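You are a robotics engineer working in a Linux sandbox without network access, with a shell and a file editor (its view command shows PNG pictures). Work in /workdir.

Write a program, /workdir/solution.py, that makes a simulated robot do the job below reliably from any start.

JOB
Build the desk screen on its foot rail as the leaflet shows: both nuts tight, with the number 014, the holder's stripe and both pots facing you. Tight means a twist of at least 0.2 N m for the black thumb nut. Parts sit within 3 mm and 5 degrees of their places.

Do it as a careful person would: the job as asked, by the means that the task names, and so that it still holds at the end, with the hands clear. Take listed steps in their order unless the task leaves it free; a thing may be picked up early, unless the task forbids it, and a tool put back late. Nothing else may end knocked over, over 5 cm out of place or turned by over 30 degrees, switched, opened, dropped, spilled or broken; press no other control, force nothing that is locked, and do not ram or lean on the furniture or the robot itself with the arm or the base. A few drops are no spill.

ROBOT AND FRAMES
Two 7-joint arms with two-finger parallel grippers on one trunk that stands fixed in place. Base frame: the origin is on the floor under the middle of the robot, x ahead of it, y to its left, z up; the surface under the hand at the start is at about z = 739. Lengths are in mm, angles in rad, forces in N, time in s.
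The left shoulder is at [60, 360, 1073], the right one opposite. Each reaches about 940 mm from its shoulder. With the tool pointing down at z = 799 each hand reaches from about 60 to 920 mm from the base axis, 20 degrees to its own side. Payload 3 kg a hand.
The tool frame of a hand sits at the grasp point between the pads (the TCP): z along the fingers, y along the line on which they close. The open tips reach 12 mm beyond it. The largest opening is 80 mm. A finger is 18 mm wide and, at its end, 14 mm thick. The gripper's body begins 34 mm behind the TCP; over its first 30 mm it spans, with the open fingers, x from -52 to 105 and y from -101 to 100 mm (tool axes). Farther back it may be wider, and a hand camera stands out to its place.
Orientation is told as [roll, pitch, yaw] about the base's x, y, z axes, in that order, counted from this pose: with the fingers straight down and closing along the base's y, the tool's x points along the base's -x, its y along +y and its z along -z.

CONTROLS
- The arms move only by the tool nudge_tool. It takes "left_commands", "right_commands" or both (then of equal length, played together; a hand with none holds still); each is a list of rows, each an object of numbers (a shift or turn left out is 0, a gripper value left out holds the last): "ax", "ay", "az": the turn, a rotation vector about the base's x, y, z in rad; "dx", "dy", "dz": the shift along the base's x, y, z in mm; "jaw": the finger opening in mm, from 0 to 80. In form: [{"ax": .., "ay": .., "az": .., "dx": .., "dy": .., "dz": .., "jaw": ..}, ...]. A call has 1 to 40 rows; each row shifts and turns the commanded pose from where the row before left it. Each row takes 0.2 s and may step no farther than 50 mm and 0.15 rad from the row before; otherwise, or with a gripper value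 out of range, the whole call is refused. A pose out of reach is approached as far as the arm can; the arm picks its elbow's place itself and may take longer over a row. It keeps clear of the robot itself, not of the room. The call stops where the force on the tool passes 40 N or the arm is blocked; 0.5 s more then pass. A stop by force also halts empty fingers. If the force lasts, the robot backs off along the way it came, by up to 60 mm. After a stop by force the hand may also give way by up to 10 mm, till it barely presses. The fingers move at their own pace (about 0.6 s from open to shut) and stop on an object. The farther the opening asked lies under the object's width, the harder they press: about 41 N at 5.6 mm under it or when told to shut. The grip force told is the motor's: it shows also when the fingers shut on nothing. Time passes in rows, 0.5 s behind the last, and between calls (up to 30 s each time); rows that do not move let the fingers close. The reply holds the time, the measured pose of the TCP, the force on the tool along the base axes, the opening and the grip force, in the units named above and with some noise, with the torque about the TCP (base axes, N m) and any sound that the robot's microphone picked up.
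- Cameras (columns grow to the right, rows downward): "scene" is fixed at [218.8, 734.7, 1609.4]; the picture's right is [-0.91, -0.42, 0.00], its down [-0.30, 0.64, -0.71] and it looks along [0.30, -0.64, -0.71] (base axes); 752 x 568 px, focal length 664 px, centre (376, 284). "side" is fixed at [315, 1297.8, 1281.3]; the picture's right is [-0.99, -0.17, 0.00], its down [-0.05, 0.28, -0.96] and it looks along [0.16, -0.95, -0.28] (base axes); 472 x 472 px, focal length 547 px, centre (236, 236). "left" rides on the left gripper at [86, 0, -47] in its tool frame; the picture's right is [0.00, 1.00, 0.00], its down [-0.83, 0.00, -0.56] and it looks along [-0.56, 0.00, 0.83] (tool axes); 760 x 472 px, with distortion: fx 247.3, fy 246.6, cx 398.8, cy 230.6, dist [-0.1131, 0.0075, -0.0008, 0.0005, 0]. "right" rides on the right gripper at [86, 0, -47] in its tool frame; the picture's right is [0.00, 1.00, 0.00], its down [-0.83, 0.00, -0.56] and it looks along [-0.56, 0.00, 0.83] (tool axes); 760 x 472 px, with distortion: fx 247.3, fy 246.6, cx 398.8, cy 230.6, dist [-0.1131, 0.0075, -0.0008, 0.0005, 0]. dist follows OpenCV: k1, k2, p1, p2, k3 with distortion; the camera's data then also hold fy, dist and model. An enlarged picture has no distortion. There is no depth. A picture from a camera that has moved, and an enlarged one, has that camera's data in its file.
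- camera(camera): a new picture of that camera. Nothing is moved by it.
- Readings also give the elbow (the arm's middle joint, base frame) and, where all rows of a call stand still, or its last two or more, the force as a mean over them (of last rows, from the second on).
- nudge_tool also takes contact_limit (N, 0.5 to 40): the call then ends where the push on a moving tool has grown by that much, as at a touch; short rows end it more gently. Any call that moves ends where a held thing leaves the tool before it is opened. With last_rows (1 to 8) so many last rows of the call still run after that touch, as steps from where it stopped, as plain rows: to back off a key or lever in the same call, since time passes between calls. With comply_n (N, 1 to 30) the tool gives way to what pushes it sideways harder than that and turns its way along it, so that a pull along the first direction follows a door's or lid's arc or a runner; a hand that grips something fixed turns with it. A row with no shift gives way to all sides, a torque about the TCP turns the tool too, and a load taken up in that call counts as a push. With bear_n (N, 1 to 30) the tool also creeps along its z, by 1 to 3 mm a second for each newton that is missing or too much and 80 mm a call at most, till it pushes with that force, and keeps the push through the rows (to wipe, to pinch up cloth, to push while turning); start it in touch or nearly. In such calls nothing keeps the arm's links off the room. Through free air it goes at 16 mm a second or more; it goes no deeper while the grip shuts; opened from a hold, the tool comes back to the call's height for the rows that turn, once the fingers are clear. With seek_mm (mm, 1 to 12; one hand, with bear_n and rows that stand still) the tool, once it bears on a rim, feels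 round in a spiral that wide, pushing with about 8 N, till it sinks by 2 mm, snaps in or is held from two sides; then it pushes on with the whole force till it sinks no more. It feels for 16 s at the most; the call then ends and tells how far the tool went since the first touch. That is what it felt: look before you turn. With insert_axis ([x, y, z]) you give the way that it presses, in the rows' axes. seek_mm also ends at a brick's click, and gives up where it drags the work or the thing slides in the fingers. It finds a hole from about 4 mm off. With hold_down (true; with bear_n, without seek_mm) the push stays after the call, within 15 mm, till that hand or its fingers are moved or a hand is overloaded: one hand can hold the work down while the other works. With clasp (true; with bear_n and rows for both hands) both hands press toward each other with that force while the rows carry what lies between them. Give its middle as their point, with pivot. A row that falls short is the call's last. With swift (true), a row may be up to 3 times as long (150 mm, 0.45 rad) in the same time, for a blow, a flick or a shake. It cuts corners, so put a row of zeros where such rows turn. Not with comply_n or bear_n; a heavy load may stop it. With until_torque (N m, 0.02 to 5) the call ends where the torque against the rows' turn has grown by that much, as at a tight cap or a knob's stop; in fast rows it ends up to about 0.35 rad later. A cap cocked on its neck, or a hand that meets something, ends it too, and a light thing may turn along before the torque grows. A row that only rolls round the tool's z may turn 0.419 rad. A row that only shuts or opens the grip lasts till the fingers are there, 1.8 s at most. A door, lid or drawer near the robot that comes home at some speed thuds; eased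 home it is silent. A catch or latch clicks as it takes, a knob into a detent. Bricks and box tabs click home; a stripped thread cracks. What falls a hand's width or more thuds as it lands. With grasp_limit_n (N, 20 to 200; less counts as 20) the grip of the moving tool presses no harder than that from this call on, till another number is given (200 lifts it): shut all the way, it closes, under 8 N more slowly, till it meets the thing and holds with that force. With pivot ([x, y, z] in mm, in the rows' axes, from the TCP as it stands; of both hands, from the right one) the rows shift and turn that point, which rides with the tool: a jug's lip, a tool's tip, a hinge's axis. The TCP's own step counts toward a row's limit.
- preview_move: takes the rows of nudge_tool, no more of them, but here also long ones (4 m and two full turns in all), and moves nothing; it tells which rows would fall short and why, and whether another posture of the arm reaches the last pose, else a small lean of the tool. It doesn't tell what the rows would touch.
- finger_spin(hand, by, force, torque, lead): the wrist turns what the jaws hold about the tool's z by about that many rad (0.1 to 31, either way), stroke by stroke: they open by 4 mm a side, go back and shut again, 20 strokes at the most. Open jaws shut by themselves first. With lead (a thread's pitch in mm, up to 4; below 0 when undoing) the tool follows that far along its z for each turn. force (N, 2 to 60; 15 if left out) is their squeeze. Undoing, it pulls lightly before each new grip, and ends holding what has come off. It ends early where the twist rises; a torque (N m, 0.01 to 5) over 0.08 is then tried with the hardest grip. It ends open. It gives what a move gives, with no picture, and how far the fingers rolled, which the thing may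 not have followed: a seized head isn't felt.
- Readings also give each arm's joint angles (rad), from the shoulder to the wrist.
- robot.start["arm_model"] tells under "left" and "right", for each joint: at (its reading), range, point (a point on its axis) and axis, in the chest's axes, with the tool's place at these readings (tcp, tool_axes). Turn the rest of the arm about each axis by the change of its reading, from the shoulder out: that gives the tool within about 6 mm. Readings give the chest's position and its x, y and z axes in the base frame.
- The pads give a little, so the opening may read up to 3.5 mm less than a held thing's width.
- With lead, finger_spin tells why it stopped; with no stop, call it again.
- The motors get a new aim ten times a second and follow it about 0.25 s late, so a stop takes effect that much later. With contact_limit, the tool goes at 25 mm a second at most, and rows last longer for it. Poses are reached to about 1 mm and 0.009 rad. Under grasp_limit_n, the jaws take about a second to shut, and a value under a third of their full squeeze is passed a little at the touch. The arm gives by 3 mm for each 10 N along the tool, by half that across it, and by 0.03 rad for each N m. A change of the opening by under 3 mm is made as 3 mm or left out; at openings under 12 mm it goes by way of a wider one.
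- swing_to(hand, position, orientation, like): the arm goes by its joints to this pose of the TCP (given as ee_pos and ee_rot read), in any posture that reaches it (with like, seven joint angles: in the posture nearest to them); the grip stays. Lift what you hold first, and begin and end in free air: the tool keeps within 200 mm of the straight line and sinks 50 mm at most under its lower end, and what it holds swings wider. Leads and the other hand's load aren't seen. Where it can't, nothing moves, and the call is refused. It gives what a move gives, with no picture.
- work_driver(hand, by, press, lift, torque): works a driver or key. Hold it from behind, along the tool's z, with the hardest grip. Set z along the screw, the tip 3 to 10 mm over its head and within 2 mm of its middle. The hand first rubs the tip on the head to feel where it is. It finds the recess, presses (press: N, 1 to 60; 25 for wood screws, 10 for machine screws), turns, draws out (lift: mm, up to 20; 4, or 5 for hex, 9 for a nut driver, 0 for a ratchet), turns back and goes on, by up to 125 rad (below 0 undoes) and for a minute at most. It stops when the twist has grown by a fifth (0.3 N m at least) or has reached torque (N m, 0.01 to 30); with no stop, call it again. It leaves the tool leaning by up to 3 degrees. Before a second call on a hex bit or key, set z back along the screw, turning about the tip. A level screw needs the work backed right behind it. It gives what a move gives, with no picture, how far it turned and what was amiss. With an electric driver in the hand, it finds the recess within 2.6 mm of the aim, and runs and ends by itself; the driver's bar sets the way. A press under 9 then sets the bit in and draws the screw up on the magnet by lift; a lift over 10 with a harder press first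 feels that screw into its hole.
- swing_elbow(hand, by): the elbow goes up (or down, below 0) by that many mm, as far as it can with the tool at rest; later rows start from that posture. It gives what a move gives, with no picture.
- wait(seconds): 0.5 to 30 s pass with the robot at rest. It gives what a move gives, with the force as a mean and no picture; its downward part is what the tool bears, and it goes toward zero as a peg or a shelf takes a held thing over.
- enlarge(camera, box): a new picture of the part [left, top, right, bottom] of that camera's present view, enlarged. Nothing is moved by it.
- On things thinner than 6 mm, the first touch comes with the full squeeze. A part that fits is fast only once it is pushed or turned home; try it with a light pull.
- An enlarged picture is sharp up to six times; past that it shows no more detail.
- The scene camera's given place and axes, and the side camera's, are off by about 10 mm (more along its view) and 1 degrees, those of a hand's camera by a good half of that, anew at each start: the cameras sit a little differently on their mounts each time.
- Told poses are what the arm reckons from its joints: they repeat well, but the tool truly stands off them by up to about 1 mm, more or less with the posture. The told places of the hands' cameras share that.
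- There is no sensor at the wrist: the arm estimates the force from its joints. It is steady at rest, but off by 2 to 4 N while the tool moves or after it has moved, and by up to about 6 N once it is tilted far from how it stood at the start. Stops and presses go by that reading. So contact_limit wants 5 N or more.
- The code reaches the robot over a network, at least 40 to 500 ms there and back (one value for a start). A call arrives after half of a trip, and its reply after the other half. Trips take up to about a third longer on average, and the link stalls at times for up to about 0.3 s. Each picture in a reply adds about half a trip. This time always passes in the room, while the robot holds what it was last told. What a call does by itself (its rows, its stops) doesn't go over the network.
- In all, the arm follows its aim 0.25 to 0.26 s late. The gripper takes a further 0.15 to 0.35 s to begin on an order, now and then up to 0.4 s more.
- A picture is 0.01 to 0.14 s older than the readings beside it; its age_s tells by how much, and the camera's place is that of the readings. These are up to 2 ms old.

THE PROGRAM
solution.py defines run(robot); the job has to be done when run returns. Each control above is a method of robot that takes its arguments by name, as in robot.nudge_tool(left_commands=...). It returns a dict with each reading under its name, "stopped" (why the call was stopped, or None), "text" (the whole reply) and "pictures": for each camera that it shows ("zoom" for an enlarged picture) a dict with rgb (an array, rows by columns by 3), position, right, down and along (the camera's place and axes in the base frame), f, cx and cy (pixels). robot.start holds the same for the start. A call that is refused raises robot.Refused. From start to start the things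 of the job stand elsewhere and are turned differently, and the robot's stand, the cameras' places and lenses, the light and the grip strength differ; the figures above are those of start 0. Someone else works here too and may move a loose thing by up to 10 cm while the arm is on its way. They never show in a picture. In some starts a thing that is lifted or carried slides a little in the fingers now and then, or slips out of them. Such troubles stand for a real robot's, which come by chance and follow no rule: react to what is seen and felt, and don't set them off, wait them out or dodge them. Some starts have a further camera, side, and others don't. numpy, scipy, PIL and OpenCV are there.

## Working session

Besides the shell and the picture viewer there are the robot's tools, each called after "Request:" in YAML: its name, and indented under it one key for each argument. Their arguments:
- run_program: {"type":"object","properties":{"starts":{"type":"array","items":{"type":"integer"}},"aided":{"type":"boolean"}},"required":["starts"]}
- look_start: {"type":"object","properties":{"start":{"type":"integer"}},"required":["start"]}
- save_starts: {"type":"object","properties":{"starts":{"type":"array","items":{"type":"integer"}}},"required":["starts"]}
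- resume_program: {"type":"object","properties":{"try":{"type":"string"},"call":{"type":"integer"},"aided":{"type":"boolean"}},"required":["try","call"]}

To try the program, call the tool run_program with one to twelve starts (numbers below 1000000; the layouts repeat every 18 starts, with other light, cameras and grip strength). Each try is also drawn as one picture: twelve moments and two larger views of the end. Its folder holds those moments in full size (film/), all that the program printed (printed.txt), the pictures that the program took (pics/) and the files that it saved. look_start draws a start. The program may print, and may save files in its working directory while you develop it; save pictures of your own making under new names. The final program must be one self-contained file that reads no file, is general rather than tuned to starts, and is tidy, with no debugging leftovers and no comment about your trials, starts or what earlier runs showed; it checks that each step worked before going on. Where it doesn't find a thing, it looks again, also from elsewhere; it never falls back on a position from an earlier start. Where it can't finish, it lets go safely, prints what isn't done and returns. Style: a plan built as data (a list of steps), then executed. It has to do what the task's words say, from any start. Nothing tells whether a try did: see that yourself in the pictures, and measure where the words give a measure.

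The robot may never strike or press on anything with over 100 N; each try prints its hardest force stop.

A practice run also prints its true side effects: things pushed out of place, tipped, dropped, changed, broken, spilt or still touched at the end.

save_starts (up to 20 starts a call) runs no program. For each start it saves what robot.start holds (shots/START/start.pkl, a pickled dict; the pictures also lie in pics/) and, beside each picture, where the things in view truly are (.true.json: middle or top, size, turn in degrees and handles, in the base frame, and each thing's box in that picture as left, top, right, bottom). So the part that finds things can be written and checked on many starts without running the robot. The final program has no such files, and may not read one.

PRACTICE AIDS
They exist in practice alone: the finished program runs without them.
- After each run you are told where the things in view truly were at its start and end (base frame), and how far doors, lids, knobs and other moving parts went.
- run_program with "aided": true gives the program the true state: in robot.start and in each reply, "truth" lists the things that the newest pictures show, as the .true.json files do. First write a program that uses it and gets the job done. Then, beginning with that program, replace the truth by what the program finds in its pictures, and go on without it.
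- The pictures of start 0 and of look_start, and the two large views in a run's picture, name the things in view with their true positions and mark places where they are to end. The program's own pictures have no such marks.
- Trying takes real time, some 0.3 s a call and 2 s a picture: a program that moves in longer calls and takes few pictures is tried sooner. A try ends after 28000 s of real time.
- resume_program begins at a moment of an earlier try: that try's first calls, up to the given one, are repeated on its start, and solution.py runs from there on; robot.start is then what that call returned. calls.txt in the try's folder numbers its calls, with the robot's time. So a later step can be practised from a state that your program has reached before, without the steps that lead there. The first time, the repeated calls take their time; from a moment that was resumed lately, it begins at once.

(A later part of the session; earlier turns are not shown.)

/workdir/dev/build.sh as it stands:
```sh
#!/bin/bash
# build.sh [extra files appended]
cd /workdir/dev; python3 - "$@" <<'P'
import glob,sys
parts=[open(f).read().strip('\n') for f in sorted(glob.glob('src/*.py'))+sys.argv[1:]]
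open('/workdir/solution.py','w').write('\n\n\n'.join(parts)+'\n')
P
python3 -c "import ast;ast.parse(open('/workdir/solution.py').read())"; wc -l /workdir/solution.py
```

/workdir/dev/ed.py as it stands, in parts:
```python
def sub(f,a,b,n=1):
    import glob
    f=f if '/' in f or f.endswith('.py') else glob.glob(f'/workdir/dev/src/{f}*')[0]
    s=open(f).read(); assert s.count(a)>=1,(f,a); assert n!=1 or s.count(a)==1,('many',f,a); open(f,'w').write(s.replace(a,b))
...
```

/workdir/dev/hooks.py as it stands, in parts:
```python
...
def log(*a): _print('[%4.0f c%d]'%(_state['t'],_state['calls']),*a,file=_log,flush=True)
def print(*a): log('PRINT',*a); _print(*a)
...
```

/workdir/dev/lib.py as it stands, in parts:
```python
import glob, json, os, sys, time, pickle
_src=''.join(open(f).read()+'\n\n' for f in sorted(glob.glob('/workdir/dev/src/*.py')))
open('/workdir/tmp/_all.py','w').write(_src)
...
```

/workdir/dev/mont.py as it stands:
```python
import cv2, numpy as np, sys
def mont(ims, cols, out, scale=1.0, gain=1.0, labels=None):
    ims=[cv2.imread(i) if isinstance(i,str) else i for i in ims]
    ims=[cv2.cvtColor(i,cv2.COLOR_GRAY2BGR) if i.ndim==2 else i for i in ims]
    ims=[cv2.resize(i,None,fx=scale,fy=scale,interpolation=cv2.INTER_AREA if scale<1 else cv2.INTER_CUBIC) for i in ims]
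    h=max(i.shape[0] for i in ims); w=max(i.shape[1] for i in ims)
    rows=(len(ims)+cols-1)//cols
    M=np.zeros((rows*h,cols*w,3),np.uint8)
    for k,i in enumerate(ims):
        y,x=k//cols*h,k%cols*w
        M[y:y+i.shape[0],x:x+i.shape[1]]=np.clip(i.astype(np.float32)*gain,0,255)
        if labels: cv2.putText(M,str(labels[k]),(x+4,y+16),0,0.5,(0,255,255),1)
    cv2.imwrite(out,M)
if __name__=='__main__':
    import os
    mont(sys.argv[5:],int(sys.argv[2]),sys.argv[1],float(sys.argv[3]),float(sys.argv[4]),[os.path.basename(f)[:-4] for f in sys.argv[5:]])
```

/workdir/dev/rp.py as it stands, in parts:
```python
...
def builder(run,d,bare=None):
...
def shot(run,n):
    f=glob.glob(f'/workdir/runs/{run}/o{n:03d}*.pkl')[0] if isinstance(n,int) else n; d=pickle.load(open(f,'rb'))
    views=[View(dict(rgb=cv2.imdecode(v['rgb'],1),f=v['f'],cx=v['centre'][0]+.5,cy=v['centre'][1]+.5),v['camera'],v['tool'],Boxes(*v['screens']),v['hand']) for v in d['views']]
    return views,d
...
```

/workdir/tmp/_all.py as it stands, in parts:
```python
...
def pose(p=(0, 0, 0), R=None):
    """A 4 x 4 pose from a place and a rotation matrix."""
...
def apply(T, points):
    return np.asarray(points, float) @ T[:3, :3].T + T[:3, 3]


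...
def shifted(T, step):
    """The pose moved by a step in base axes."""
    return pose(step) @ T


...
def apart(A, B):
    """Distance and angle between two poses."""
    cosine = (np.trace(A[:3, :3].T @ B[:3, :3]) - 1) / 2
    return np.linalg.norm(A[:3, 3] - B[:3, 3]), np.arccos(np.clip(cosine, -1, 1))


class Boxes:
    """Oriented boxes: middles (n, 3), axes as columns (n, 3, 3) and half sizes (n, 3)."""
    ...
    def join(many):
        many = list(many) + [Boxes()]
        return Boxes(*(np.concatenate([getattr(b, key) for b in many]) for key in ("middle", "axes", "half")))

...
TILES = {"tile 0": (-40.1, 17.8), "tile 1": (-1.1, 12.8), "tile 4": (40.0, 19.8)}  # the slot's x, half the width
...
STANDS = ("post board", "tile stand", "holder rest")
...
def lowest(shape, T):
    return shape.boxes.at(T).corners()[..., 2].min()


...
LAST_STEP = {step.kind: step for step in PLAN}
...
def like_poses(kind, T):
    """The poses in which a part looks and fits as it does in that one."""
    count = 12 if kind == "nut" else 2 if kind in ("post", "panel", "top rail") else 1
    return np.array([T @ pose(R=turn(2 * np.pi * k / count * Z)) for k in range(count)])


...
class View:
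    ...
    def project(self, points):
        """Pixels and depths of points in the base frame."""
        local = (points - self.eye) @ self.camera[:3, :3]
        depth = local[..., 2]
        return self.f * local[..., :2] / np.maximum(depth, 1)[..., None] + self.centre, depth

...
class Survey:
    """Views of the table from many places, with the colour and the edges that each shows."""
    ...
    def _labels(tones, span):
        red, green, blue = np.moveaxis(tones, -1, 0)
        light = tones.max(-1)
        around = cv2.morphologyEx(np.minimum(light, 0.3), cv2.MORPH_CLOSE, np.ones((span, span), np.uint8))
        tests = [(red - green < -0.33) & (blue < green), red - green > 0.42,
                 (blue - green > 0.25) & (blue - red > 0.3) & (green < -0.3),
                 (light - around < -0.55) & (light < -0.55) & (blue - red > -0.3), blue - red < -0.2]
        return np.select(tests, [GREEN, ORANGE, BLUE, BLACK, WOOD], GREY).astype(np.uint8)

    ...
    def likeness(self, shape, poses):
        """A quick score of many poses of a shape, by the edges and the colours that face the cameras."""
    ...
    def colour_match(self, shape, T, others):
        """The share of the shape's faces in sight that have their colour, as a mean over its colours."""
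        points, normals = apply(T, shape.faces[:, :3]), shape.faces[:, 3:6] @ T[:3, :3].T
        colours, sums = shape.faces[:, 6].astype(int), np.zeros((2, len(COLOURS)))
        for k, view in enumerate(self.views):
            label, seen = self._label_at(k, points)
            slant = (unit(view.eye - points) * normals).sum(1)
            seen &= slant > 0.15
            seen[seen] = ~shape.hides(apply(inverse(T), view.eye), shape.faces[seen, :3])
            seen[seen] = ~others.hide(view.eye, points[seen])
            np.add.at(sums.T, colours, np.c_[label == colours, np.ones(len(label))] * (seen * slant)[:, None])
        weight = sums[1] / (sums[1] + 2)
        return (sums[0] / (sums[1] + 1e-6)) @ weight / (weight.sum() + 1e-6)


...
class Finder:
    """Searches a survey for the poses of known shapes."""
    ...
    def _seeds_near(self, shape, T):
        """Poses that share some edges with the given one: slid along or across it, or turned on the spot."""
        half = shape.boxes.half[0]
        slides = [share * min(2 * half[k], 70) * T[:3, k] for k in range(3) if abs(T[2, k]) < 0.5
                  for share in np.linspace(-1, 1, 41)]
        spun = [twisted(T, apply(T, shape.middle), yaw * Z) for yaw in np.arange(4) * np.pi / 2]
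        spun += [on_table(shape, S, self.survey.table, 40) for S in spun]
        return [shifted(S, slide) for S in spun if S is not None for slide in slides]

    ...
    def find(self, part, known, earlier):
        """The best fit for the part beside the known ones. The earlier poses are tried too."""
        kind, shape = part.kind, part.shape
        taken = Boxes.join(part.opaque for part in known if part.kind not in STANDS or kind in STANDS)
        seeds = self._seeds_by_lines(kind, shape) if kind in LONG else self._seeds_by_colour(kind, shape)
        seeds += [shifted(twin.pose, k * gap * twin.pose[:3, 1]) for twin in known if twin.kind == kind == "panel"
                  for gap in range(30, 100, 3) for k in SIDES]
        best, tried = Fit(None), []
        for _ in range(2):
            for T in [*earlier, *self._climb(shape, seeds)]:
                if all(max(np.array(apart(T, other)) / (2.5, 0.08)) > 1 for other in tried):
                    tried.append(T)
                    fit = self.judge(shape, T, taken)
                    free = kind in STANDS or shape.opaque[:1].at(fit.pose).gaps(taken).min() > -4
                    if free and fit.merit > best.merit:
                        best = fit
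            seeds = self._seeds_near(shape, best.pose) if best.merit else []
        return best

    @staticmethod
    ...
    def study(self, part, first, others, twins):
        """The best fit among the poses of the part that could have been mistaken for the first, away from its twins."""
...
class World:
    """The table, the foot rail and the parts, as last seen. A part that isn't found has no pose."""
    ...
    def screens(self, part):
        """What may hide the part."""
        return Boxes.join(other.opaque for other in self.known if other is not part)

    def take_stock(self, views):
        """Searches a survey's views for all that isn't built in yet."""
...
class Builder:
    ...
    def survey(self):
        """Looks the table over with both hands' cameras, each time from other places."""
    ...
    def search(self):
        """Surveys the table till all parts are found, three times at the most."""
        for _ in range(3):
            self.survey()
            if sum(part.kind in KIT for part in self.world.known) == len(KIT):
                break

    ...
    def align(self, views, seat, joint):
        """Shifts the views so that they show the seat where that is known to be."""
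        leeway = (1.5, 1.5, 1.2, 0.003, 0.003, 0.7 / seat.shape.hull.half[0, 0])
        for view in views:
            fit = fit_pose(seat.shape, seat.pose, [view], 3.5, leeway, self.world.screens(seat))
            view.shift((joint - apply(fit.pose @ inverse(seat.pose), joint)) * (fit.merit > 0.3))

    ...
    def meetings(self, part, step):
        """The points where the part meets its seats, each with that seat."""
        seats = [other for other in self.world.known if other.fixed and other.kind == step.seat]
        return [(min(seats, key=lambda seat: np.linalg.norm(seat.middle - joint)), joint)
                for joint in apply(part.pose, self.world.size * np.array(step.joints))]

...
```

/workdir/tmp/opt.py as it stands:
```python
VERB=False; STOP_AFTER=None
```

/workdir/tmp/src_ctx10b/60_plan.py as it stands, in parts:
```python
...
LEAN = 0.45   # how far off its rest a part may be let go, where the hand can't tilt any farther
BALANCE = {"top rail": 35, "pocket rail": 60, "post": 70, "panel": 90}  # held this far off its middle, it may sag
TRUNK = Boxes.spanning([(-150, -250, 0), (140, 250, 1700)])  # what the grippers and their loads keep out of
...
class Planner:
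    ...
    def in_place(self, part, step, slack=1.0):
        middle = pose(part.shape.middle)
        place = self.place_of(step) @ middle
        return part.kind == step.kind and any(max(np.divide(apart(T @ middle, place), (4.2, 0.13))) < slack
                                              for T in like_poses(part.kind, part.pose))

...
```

```bash
cd /workdir/dev; cat ed.py; python3 - <<'P'
from ed import *
sub('35','''        tests = [(red - green < -0.33) & (blue < green), red - green > 0.42,
                 (blue - green > 0.25) & (blue - red > 0.3) & (green < -0.3),
                 (light - around < -0.55) & (light < -0.55) & (blue - red > -0.3), blue - red < -0.2]
''','''        tests = [(green - red > 0.29) & (green > blue), red - green + 0.1 * (red - blue) > 0.42,
                 (blue - green > 0.23) & (blue - red > 0.27) & (green < -0.27),
                 (light - around < -0.55) & (light < -0.55) & (red - blue < 0.3),
                 (red - blue > 0.2) | ((red - green > 0.1) & (red > blue))]
''')
sub('35','''        weight = sums[1] / (sums[1] + 2)
        return (sums[0] / (sums[1] + 1e-6)) @ weight / (weight.sum() + 1e-6)
''','''        share, weight = sums[0] / (sums[1] + 1e-6), sums[1] / (sums[1] + 2)
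        share[WOOD] **= 0.5  # a pale face in cold light looks grey
        return share @ weight / (weight.sum() + 1e-6)
''')
P
cat > resurvey.py <<'P'
"""replays first surveys; compares with what the run settled on"""
from rp import *
out=pickle.load(open('../tmp/tones.pkl','rb')); runs=list(out)[int(sys.argv[1])::2]
for r in runs:
    fs=sorted(glob.glob(f'/workdir/runs/{r}/o00[0-2]_survey.pkl')); fs=[f for k,f in enumerate(fs) if 'o00%d'%k in f]
    old=pickle.load(open(fs[-1],'rb'))['after']; views,d=shot(r,fs[0]); w=World(); w.take_stock(views); s=''
    for p in w.parts[1:]:
        o=[(T,m) for k,T,m,f in old['parts'] if k==p.kind and T is not None]; tag=p.kind[:2]+p.kind[-1]
        if p.pose is None: s+=' %s[NONE %.0f was %s]'%(tag,100*p.merit,['%.0f'%(100*m) for k,T,m,f in d['after']['parts'] if k==p.kind]); continue
        if not o: s+=' %s[NEW %.0f]'%(tag,100*p.merit); continue
        T,m=min(o,key=lambda x:np.linalg.norm(apply(x[0],p.shape.middle)-p.middle)); e=np.linalg.norm(apply(T,p.shape.middle)-p.middle)
        a=min(apart(L,p.pose)[1] for L in like_poses(p.kind,T)) if p.kind not in STANDS and p.kind!='nut' else 0
        if e>(12 if p.kind in STANDS else 5) or a>.15: s+=' %s[%.0fmm %.0fdeg %.0f was %.0f]'%(tag,e,np.degrees(a),100*p.merit,100*m)
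    print(r[9:],len(fs),'pan %.0f'%(100*min(p.merit for p in w.parts if p.kind=='panel')),s,flush=True)
P
(OMP_NUM_THREADS=1 OPENBLAS_NUM_THREADS=1 nohup python3 resurvey.py 0 > ../tmp/rs0.txt 2>&1 &); (OMP_NUM_THREADS=1 OPENBLAS_NUM_THREADS=1 nohup python3 resurvey.py 1 > ../tmp/rs1.txt 2>&1 &) ; sleep 570; cat ../tmp/rs?.txt | wc -l
```

```text
def sub(f,a,b,n=1):
    import glob
    f=f if '/' in f or f.endswith('.py') else glob.glob(f'/workdir/dev/src/{f}*')[0]
    s=open(f).read(); assert s.count(a)>=1,(f,a); assert n!=1 or s.count(a)==1,('many',f,a); open(f,'w').write(s.replace(a,b))
def span(f,a,z,b):
    """replace from the start of a up to the start of z (z None: end)"""
    import glob
    f=f if '/' in f or f.endswith('.py') else glob.glob(f'/workdir/dev/src/{f}*')[0]
    s=open(f).read(); assert s.count(a)==1,(f,a,s.count(a)); i=s.index(a); j=len(s) if z is None else s.index(z,i+1); open(f,'w').write(s[:i]+b+s[j:])
43
```

```bash
cd /workdir/dev; for i in $(seq 57); do pgrep -f resurvey.py >/dev/null || break; sleep 10; done; cat ../tmp/rs?.txt | wc -l; cat ../tmp/rs?.txt | grep "\[\|Err"; cat ../tmp/rs?.txt | awk '{print $4}' | sort -n | head -5 | tr '\n' ' '
```

```text
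90
94 1 pan 53  tid[309mm 0deg 33 was 61] hot[NONE 25 was ['26']]
92 1 pan 61  hot[NONE 21 was ['30']]
90 1 pan 64  pol[NONE 20 was ['31']] hot[NONE 25 was ['24']]
88 1 pan 36  pal[89mm 0deg 36 was 56] pal[31mm 0deg 46 was 63] hot[NONE 23 was ['26']]
76 1 pan 61  pot[NONE 0 was ['56', '54']] hot[NEW 32]
74 1 pan 69  hot[46mm 0deg 37 was 30]
72 1 pan 61  pol[NONE 20 was ['41']] hot[NONE 27 was ['23']]
70 1 pan 67  hot[NEW 34]
68 1 pan 57  hot[NEW 36]
64 1 pan 54  pal[37mm 0deg 54 was 34]
58 1 pan 59  hot[NEW 34]
52 1 pan 59  hot[NONE 22 was ['20']]
56 1 pan 67  hot[NEW 31]
54 1 pan 68  hot[NONE 26 was ['22']]
39 3 pan 59  hor[NEW 39] ti1[222mm 91deg 25 was 29]
45 1 pan 73  hot[466mm 0deg 43 was 34]
43 1 pan 60  hot[754mm 0deg 32 was 46]
40 1 pan 58  hot[17mm 0deg 31 was 40]
34 1 pan 58  hot[NONE 27 was ['24']]
31 1 pan 73  ti1[4mm 9deg 35 was 31]
27 1 pan 63  ti4[62mm 1deg 31 was 37] ti0[63mm 1deg 23 was 42]
20 1 pan 65  hot[NONE 21 was ['18']]
9 1 pan 72  ti4[0mm 180deg 36 was 43] ti1[0mm 180deg 43 was 44] hot[NONE 26 was ['40']]
4 1 pan 67  hot[NEW 33]
103 1 pan 70  ti4[4mm 9deg 32 was 32] ti0[4mm 10deg 32 was 37]
97 1 pan 64  hot[NONE 28 was ['42']]
95 1 pan 62  tid[354mm 0deg 34 was 66]
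93 1 pan 62  pal[86mm 0deg 66 was 35] pal[43mm 0deg 62 was 35]
89 1 pan 64  hot[NONE 25 was ['23']]
86 1 pan 60  hot[NEW 29]
79 1 pan 66  tid[692mm 0deg 58 was 30] hot[NONE 26 was ['45']]
71 1 pan 56  hot[NEW 30]
67 1 pan 60  pol[NONE 0 was ['37']] ti4[3mm 10deg 30 was 34] ti0[5mm 10deg 39 was 33]
65 1 pan 70  ti4[68mm 0deg 29 was 33] ti0[67mm 0deg 33 was 34]
63 1 pan 68  ti4[62mm 2deg 30 was 33] ti0[63mm 2deg 38 was 28]
61 1 pan 55  ti4[5mm 8deg 31 was 31] tid[357mm 0deg 31 was 58] hot[NEW 47]
57 1 pan 55  hor[NONE 0 was ['39']] ti1[222mm 169deg 29 was 24]
50 1 pan 65  hot[NEW 32]
49 1 pan 38  pal[31mm 0deg 38 was 64] ti4[9mm 9deg 33 was 26] ti0[3mm 10deg 35 was 25] ti1[5mm 9deg 25 was 30]
41 1 pan 36  pal[50mm 0deg 36 was 61] tid[355mm 0deg 61 was 40] hot[214mm 0deg 39 was 47]
38 1 pan 65  hot[NONE 28 was ['26']]
36 1 pan 64  hot[NEW 29]
35 1 pan 67  hot[NEW 37]
30 1 pan 50  hot[NEW 42]
25 1 pan 42  hot[NONE 22 was ['17']]
22 1 pan 53  hot[NONE 22 was ['18']]
21 1 pan 56  hor[NONE 0 was ['36']] ti4[330mm 168deg 19 was 35] ti0[69mm 0deg 28 was 30] ti1[60mm 1deg 26 was 24]
18 1 pan 61  hot[NONE 28 was ['21']]
7 1 pan 65  hot[NONE 26 was ['29']]
14 1 pan 68  ti4[0mm 180deg 39 was 40]
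0 1 pan 48  ti0[0mm 180deg 25 was 27] ti1[1mm 180deg 23 was 28] hot[NONE 25 was ['22']]
36 36 38 38 41 
```

```bash
cd /workdir/dev; sed -i "s#glob.glob('/workdir/dev/src/\*.py')#glob.glob(os.environ.get('SRC','/workdir/dev/src')+'/*.py')#" lib.py; ls ../tmp/src_ctx10b | head -3; cp ../tmp/rs0.txt ../tmp/rsn0.txt; cp ../tmp/rs1.txt ../tmp/rsn1.txt
export OMP_NUM_THREADS=1 OPENBLAS_NUM_THREADS=1 SRC=/workdir/tmp/src_ctx10b; (nohup python3 resurvey.py 0 > ../tmp/rso0.txt 2>&1 &); (nohup python3 resurvey.py 1 > ../tmp/rso1.txt 2>&1 &) ; sleep 575
```

```text
00_head.py
10_geometry.py
20_shape.py
```

```bash
cd /workdir/dev; for i in $(seq 57); do pgrep -f resurvey.py >/dev/null || break; sleep 10; done; cat ../tmp/rso?.txt | wc -l; cat > cmp.py <<'P'
import sys,re,glob,collections
for tag in sys.argv[1:]:
    c=collections.defaultdict(list)
    for f in glob.glob(f'/workdir/tmp/{tag}?.txt'):
        for l in open(f):
            for k,x in re.findall(r'(\w\w\w)\[(NONE|NEW|\d+mm \d+)',l):
                if x[0]!='N' and int(x.split('mm')[0])<12: continue
                c[k,x if x[0]=='N' else 'off'].append(l.split()[0])
    print(tag)
    for k in sorted(c): print('  ',*k,len(c[k]),' '.join(c[k]) if k[0]!='hot' else '')
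P
python3 cmp.py rso rsn
```

```text
90
rso
   hor NONE 4 75 57 21 39
   hot NEW 2 
   hot NONE 30 
   hot off 4 
   pal off 8 93 93 67 49 41 88 88 64
   pol NONE 3 67 90 72
   pot NONE 1 76
   ti0 off 6 95 63 83 39 27 9
   ti1 off 5 75 57 21 39 27
   ti4 off 6 95 63 21 83 27 9
   tid NONE 1 23
   tid off 6 97 79 59 113 94 43
rsn
   hor NEW 1 39
   hor NONE 2 57 21
   hot NEW 13 
   hot NONE 19 
   hot off 5 
   pal off 7 93 93 49 41 88 88 64
   pol NONE 3 67 90 72
   pot NONE 1 76
   ti0 off 4 65 63 21 27
   ti1 off 3 57 21 39
   ti4 off 4 65 63 21 27
   tid off 5 95 79 61 41 94
```

```bash
cd /workdir/dev; cat > t1.py <<'P'
from rp import *
out=pickle.load(open('../tmp/tones.pkl','rb'))
for s,kind in [a.split(':') for a in sys.argv[1:]]:
    r=[r for r in out if r.endswith('start'+s)][0]; views,d=shot(r,0); w=World()
    find=Finder.find
    def f(self,part,known,earlier):
        if not part.kind.startswith(kind): return find(self,part,known,earlier)
        j=self.judge; L=[]
        def judge(sh,T,o): x=j(sh,T,o); L.append('%s%.0f'%(apply(x.pose,sh.middle).round().astype(int),100*x.merit)); return x
        self.judge=judge; x=find(self,part,known,earlier); del self.judge
        taken=Boxes.join(p.opaque for p in known)
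        print(s,part.kind,*L[:14]); 
        for k,T,m,_ in d['after']['parts']:
            if k==part.kind and T is not None: print('    was',apply(T,part.shape.middle).round(),'judge %.2f like %.3f'%(self.judge(part.shape,T,taken).merit,self.survey.likeness(part.shape,T[None])[0]),'found like %.3f'%(self.survey.likeness(part.shape,x.pose[None])[0] if x.merit else 0))
        return x
    Finder.find=f; w.take_stock(views); Finder.find=find
P
export OMP_NUM_THREADS=1 OPENBLAS_NUM_THREADS=1; python3 t1.py 88:pa 49:pa 41:pa 57:holder > ../tmp/a.txt & python3 t1.py 67:poc 90:poc 72:poc 21:holder > ../tmp/b.txt; wait; cat ../tmp/a.txt ../tmp/b.txt | sed 's/  */ /g' | grep -v "holder seat" | cut -c1-220
```

```text
88 panel [625 471 790]29 [625 470 790]29 [350 407 790]26 [578 460 790]36 [580 460 790]33 [576 459 790]35 [557 455 790]35 [557 455 790]36 [578 460 790]36
 was [491. 440. 790.] judge 0.56 like 0.512 found like 0.391
 was [476. 502. 790.] judge 0.59 like 0.382 found like 0.391
88 panel [557 521 790]41 [483 504 790]45 [540 517 790]39 [507 509 790]46 [507 509 790]46 [525 514 790]38 [489 505 790]41
 was [491. 440. 790.] judge 0.48 like 0.189 found like 0.355
 was [476. 502. 790.] judge 0.60 like 0.385 found like 0.355
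49 panel [567 474 799]34 [566 474 799]34 [424 449 799]32 [424 449 799]32 [396 444 799]34 [499 462 799]37 [503 463 799]38 [515 465 799]35 [527 467 799]37 [528 467 799]37 [570 475 799]34
 was [460. 528. 799.] judge 0.58 like 0.393 found like 0.434
 was [473. 458. 799.] judge 0.64 like 0.514 found like 0.434
49 panel [487 533 799]45 [460 528 799]58 [460 528 799]59 [487 533 799]46 [506 536 799]42
 was [460. 528. 799.] judge 0.58 like 0.397 found like 0.397
 was [473. 458. 799.] judge 0.63 like 0.048 found like 0.397
41 panel [425 574 801]36 [426 574 801]35 [ 317 -422 793]32 [ 317 -436 793]32 [ 310 -308 793]26 [ 310 -308 793]26 [489 584 799]35 [477 583 799]36 [484 584 799]35 [496 586 793]36 [472 582 799]36 [433 576 800]35
 was [527. 590. 801.] judge 0.54 like 0.438 found like 0.377
 was [538. 516. 801.] judge 0.62 like 0.465 found like 0.377
41 panel [491 509 801]42 [538 516 801]62 [538 516 801]62 [546 517 801]41 [556 519 801]42 [548 517 801]41 [528 514 801]41
 was [527. 590. 801.] judge 0.56 like 0.022 found like 0.443
 was [538. 516. 801.] judge 0.62 like 0.455 found like 0.443
57 holder [600 57 752]12 [607 51 746]0 [605 53 748]7 [609 49 748]9
 was [630. 11. 748.] judge 0.39 like 0.207 found like 0.000
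57 holder rest [455 8 744]38 [455 8 744]38 [455 8 744]38 [456 -1 744]31 [453 17 744]33 [456 -1 744]32 [453 17 744]33
 was [454. 8. 744.] judge 0.38 like 0.458 found like 0.462
67 pocket rail [563 124 746]0 [571 136 757]16 [570 141 757]14 [561 141 746]0 [563 120 748]7 [562 133 748]10
 was [430. 78. 758.] judge 0.36 like 0.325 found like 0.000
90 pocket rail [453 -56 786]19 [453 -56 783]20 [455 -49 786]18 [ 593 -128 755]15 [454 -56 788]17 [ 590 -140 755]15 [452 -61 786]19 [449 -75 787]16 [455 -58 785]18 [452 -69 785]16
 was [454. -56. 755.] judge 0.31 like 0.332 found like 0.374
72 pocket rail [454 -57 789]15 [454 -57 789]16 [455 -48 789]13 [453 -58 776]20 [454 -57 789]16 [457 -39 789]13 [452 -57 777]16 [453 -52 777]17 [455 -44 777]15 [451 -67 783]14 [449 -73 786]16 [453 -58 782]15
 was [454. -57. 755.] judge 0.41 like 0.283 found like 0.330
21 holder [612 52 748]16 [610 34 754]13 [604 58 747]9 [608 49 747]0 [624 7 748]14
 was [631. 10. 748.] judge 0.37 like 0.273 found like 0.000
21 holder rest [455 8 744]31 [455 8 744]31 [453 17 744]28 [453 17 744]29 [457 -2 744]29
 was [455. 8. 744.] judge 0.31 like 0.462 found like 0.461
```

```bash
cd /workdir/dev; python3 - <<'P'
from ed import *
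sub('37','''        slides = [share * min(2 * half[k], 70) * T[:3, k] for k in range(3) if abs(T[2, k]) < 0.5
                  for share in np.linspace(-1, 1, 41)]
''','''        slides = [share * min(2 * half[k], 150) * T[:3, k] for k in range(3) if abs(T[2, k]) < 0.5
                  for share in np.linspace(-1, 1, 81)]
''')
sub('37','''            seeds = self._seeds_near(shape, best.pose) if best.merit else []
        return best
''','''            if best.merit:
                seeds = self._seeds_near(shape, best.pose)
                earlier = [shifted(best.pose, (self.survey.table - lowest(shape, best.pose)) * Z)]
        return best
''')
P
export OMP_NUM_THREADS=1 OPENBLAS_NUM_THREADS=1; (nohup python3 resurvey.py 0 > ../tmp/rsp0.txt 2>&1 &); (nohup python3 resurvey.py 1 > ../tmp/rsp1.txt 2>&1 &) ; sleep 575
```

```text
(no output)
```

```bash
cd /workdir/dev; for i in $(seq 57); do pgrep -f resurvey.py >/dev/null || break; sleep 10; done; cat ../tmp/rsp?.txt | wc -l; python3 cmp.py rsp; cat ../tmp/rsp?.txt | awk '{print $4}' | sort -n | head -5 | tr '\n' ' '; grep -h "pal\[\|pot\[\|pol\[\|tol\[\|nut\[\|cup\[\|cay\[" ../tmp/rsp?.txt; ls *.py
```

```text
90
rsp
   hor NEW 1 39
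   hor NONE 1 57
   hot NEW 13 
   hot NONE 17 
   hot off 6 
   pal off 3 64 93 93
   pol NONE 1 67
   pot NONE 1 76
   ti0 off 3 27 65 63
   ti1 off 2 39 57
   ti4 off 3 27 65 63
   tid NONE 1 94
   tid off 6 54 43 97 95 79 61
38 41 41 42 43 90 1 pan 64  pol[0mm 180deg 44 was 31] hot[NONE 26 was ['24']]
76 1 pan 61  pot[NONE 14 was ['56', '54']] hot[NEW 34]
64 1 pan 54  pal[37mm 0deg 54 was 34]
93 1 pan 62  pal[86mm 0deg 66 was 35] pal[43mm 0deg 62 was 35]
67 1 pan 60  pol[NONE 0 was ['37']] ti4[3mm 10deg 31 was 34] ti0[4mm 10deg 41 was 33]
base0.py
cache.py
cal.py
cmp.py
dbgway.py
det.py
e1.py
ed.py
edge.py
fake.py
hooks.py
hs.py
lev.py
lib.py
m1.py
m2.py
m2a.py
m2b.py
meas.py
mont.py
piv.py
resurvey.py
rp.py
scen.py
sh.py
slips.py
st.py
survey_collect.py
sv.py
t.py
t1.py
t2.py
t3.py
t4.py
tones.py
top.py
why.py
why2.py
wide.py
x1.py
x2.py
x3.py
x4.py
x5.py
x6.py
x_common.py
x_survey.py
```

```bash
cd /workdir/dev; cat > restudy.py <<'P'
from rp import *
import re,random
items=[]
for f in sorted(glob.glob('/workdir/runs/03[3-7]_*/log.txt')):
    r=f.split('/')[-2]
    for l in open(f):
        m=re.search(r'(confirm|study) (.+?) merit ([\d.]+).* o(\d\d\d)$',l.strip())
        if m and m[2] not in ('post','top rail','pocket rail','nut'): items.append((float(m[3]),r,m[1],m[2],int(m[4])))
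random.seed(1); items.sort(); low=[x for x in items if x[0]>.2][:50]; items=low+random.sample(items[60:],130)
for m0,r,how,kind,n in items[int(sys.argv[1])::2]:
    views,d=shot(r,n); b=builder(r,d['world']); w=b.world; step=LAST_STEP[kind]
    idx=[i for i,p in enumerate(w.parts) if p.kind==kind and (p.pose is not None)]
    if not idx: continue
    i=min(idx,key=lambda i:np.linalg.norm(views[0].project(w.parts[i].middle)[0]-views[0].size/2)); part=w.parts[i]
    if np.linalg.norm(views[0].project(part.middle)[0]-views[0].size/2)>150: continue
    scr=w.screens(part)
    if how=='confirm': b.align(views,*b.meetings(part,step)[0])
    fit=Finder(Survey(views,w.table,w.greys)).study(part,part.pose,scr,[p for p in w.parts if p is not part and p.fixed and {p.kind,kind}<=set(TILES)])
    T=d['after']['parts'][i][1]; T=part.pose if T is None else T
    e=np.linalg.norm(apply(T,part.shape.middle)-apply(fit.pose,part.shape.middle)); a=np.degrees(min(apart(L,fit.pose)[1] for L in like_poses(kind,T)))
    part.pose=fit.pose
    print(r,n,how,kind.replace(' ',''),'%.2f %.2f'%(m0,fit.merit),'%.1f %.0f'%(e,a),how=='confirm' and b.planner.in_place(part,step),flush=True)
P
export OMP_NUM_THREADS=1 OPENBLAS_NUM_THREADS=1; timeout 570 python3 restudy.py 0 > ../tmp/st0.txt 2>&1 & timeout 570 python3 restudy.py 1 > ../tmp/st1.txt 2>&1; wait; cat ../tmp/st?.txt | wc -l; cat ../tmp/st?.txt | awk '$6<0.45 || $7>3.5 || $8>6 || $6<$5-0.06 || ($3=="confirm" && $9=="False")'; grep -n "def in_place" -A12 src/60_plan.py
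```

```text
169
033_start72 74 study caddy 0.31 0.31 0.0 0 False
033_start73 9 study holder 0.37 0.39 0.2 4 False
034_start81 28 study panel 0.75 0.58 11.0 4 False
033_start72 77 study caddy 0.28 0.29 2.1 0 False
034_start90 23 study panel 0.73 0.62 27.9 1 False
48:    def in_place(self, part, step, slack=1.0):
49-        middle = pose(part.shape.middle)
50-        place = self.place_of(step) @ middle
51-        return part.kind == step.kind and any(max(np.divide(apart(T @ middle, place), (4.2, 0.13))) < slack
52-                                              for T in like_poses(part.kind, part.pose))
53-
54-    @contextmanager
55-    def attempt(self, hand, tool):
56-        """Remembers the hand's goal if it meets trouble, so that later plans differ."""
57-        self.failed.append((hand, tool))
58-        yield
59-        self.failed.pop()
60-
```

```bash
cd /workdir/dev; grep -h " o028" ../runs/034_start81/log.txt | cut -c1-150;  grep -h " o023" ../runs/034_start90/log.txt | cut -c1-150; cat > t1.py <<'P'
from rp import *
for r,n in (('034_start81',28),('034_start90',23)):
    views,d=shot(r,n); b=builder(r,d['world']); w=b.world
    for i,part in enumerate(w.parts):
        if part.kind=='panel' and not part.fixed:
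            fit=Finder(Survey(views,w.table,w.greys)).study(part,part.pose,w.screens(part),[]); print(r,part.middle,fit.merit,apply(fit.pose,part.shape.middle),apply(d['after']['parts'][i][1],part.shape.middle))
P
python3 t1.py; cd ..; dev/lg 033_start72 " o073" 14 | cut -c1-140; python3 dev/mont.py tmp/v.jpg 1 0.6 1.0 runs/033_start72/o074*.jpg
```

```text
[ 797 c415]   study panel merit 0.75 [ 0.4 -1.   1.3 -2.7  2.2  0.7] low 8.8  o028
[ 682 c339]   study panel merit 0.73 [-0.6 -0.  -0.1  0.   0.  -0.6] low 8.5  o023
034_start81 [538.02 495.38 800.88] 0.7523627230644866 [538.68 494.62 802.16] [538.69 494.62 802.16]
034_start90 [607.49 229.44 797.87] 0.73161847560606 [606.86 229.44 797.79] [606.87 229.44 797.79]
[1952 c967] confirm tile 4 merit 0.84 [-0.9 0.3 -0.1 -13.4 0.6 -5.9] low 269.9 o073
[1970 c978] study caddy merit 0.31 [0.5 2.2 -0. -2205.3 2237.5 -0. ] low -0.0 o074
[1970 c978] CARRY caddy: caddy from [524. 718. 759.] left w59.2 tilt 22>68 at [0. -11. 22.] cost 18.3 to [541. 369.] up [0. -1. 0.]
[1984 c981] took w 79.9 F [-0.5 -0.8 0.1] o075
[1984 c981] PRINT caddy: the caddy isn't under the hand
[2020 c1008] survey o076 size 1.057 table 739.1 [True, True] cup:48[429 -417] cay:26[525 723] pod!19 tid:55[349 71] hot!21
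[2038 c1016] study caddy merit 0.28 [2. 0.8 0. 0. 0. 4. ] low -0.0 o077
[2038 c1016] PRINT caddy: the caddy isn't where it was
[2073 c1041] survey o078 size 1.057 table 739.1 [True, True] cup:52[428 -417] cay:17[773 -510] pod!26 tid:55[349 71] hot!27
[2095 c1051] study caddy merit 0.51 [0.1 -0.7 -0.4 51.4 -2200.5 -2220.8] low 0.0 o079
[2095 c1051] CARRY caddy: caddy from [773. -511. 759.] right w59.2 tilt 23>23 at [0. -11. 32.] cost 5.5 SEAT
[2113 c1060] took w 59.4 F [0.7 -1.7 1. ] o080
[2140 c1077] sight off 2.5 shifts [0.1 0.4 -0.6] [0.7 0. 0.3] [-0.2 -1. -0.5] o081
[2155 c1087] hangs_back -0.1 o082
```

View /workdir/tmp/v.jpg

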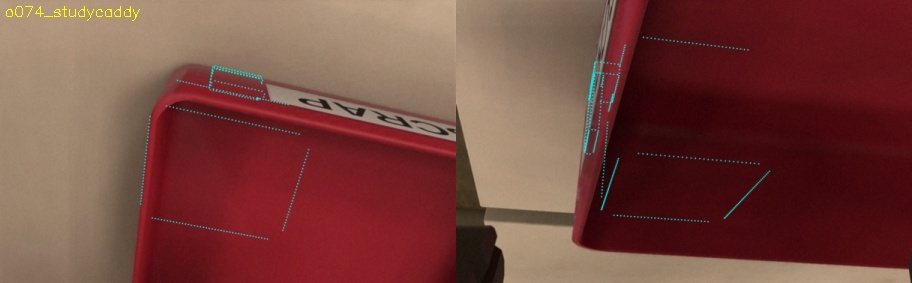

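```bash
cd /workdir/dev; cat > t1.py <<'P'
from rp import *
out=pickle.load(open('../tmp/tones.pkl','rb')); rows=[]
for r in out:
    views,d=shot(r,0); v=views[4]; t=np.log(v.smooth+4)-d['after']['greys'][0]; t=t[:,560:].reshape(-1,3); t=t[t[:,0]-t[:,1]>.42]
    c=[x for k,x in out[r] if k=='caddy'][0]; c=c[c[:,0]-c[:,1]>.33]
    h=lambda t:(t[:,1]-t[:,2])/(t[:,0]-t[:,1])
    rows.append((*(np.percentile(h(t),[50,90]) if len(t)>1500 else (np.nan,)*2),*np.percentile(h(c),[5,20,50])))
rows=np.array(rows); print(np.isfinite(rows[:,0]).sum()); print(np.nanpercentile(rows,[0,5,50,95,100],axis=0))
P
python3 t1.py; grep -n "COLOURS" src/*
```

```text
81
[[-0.43 -0.38  0.1   0.24  0.38]
 [-0.33 -0.29  0.2   0.32  0.45]
 [ 0.11  0.23  0.78  0.97  1.28]
 [ 0.93  1.12  1.54  1.88  2.5 ]
 [ 1.38  1.5   1.69  2.11  3.32]]
src/20_shape.py:3:COLOURS = GREY, WOOD, BLACK, BLUE, GREEN, ORANGE = range(6)  # white counts as grey
src/35_survey.py:41:    def cover(self, boxes, colours=COLOURS):
src/35_survey.py:235:        colours, sums = shape.faces[:, 6].astype(int), np.zeros((2, len(COLOURS)))
```

```bash
cd /workdir/dev; rm -rf ../tmp/src_ctx11; cp -r src ../tmp/src_ctx11; ./build.sh hooks.py ../tmp/opt.py; df -h /workdir | tail -1
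```

```text
2704 /workdir/solution.py
/dev/vda        252G   19G   63G  24% /
```

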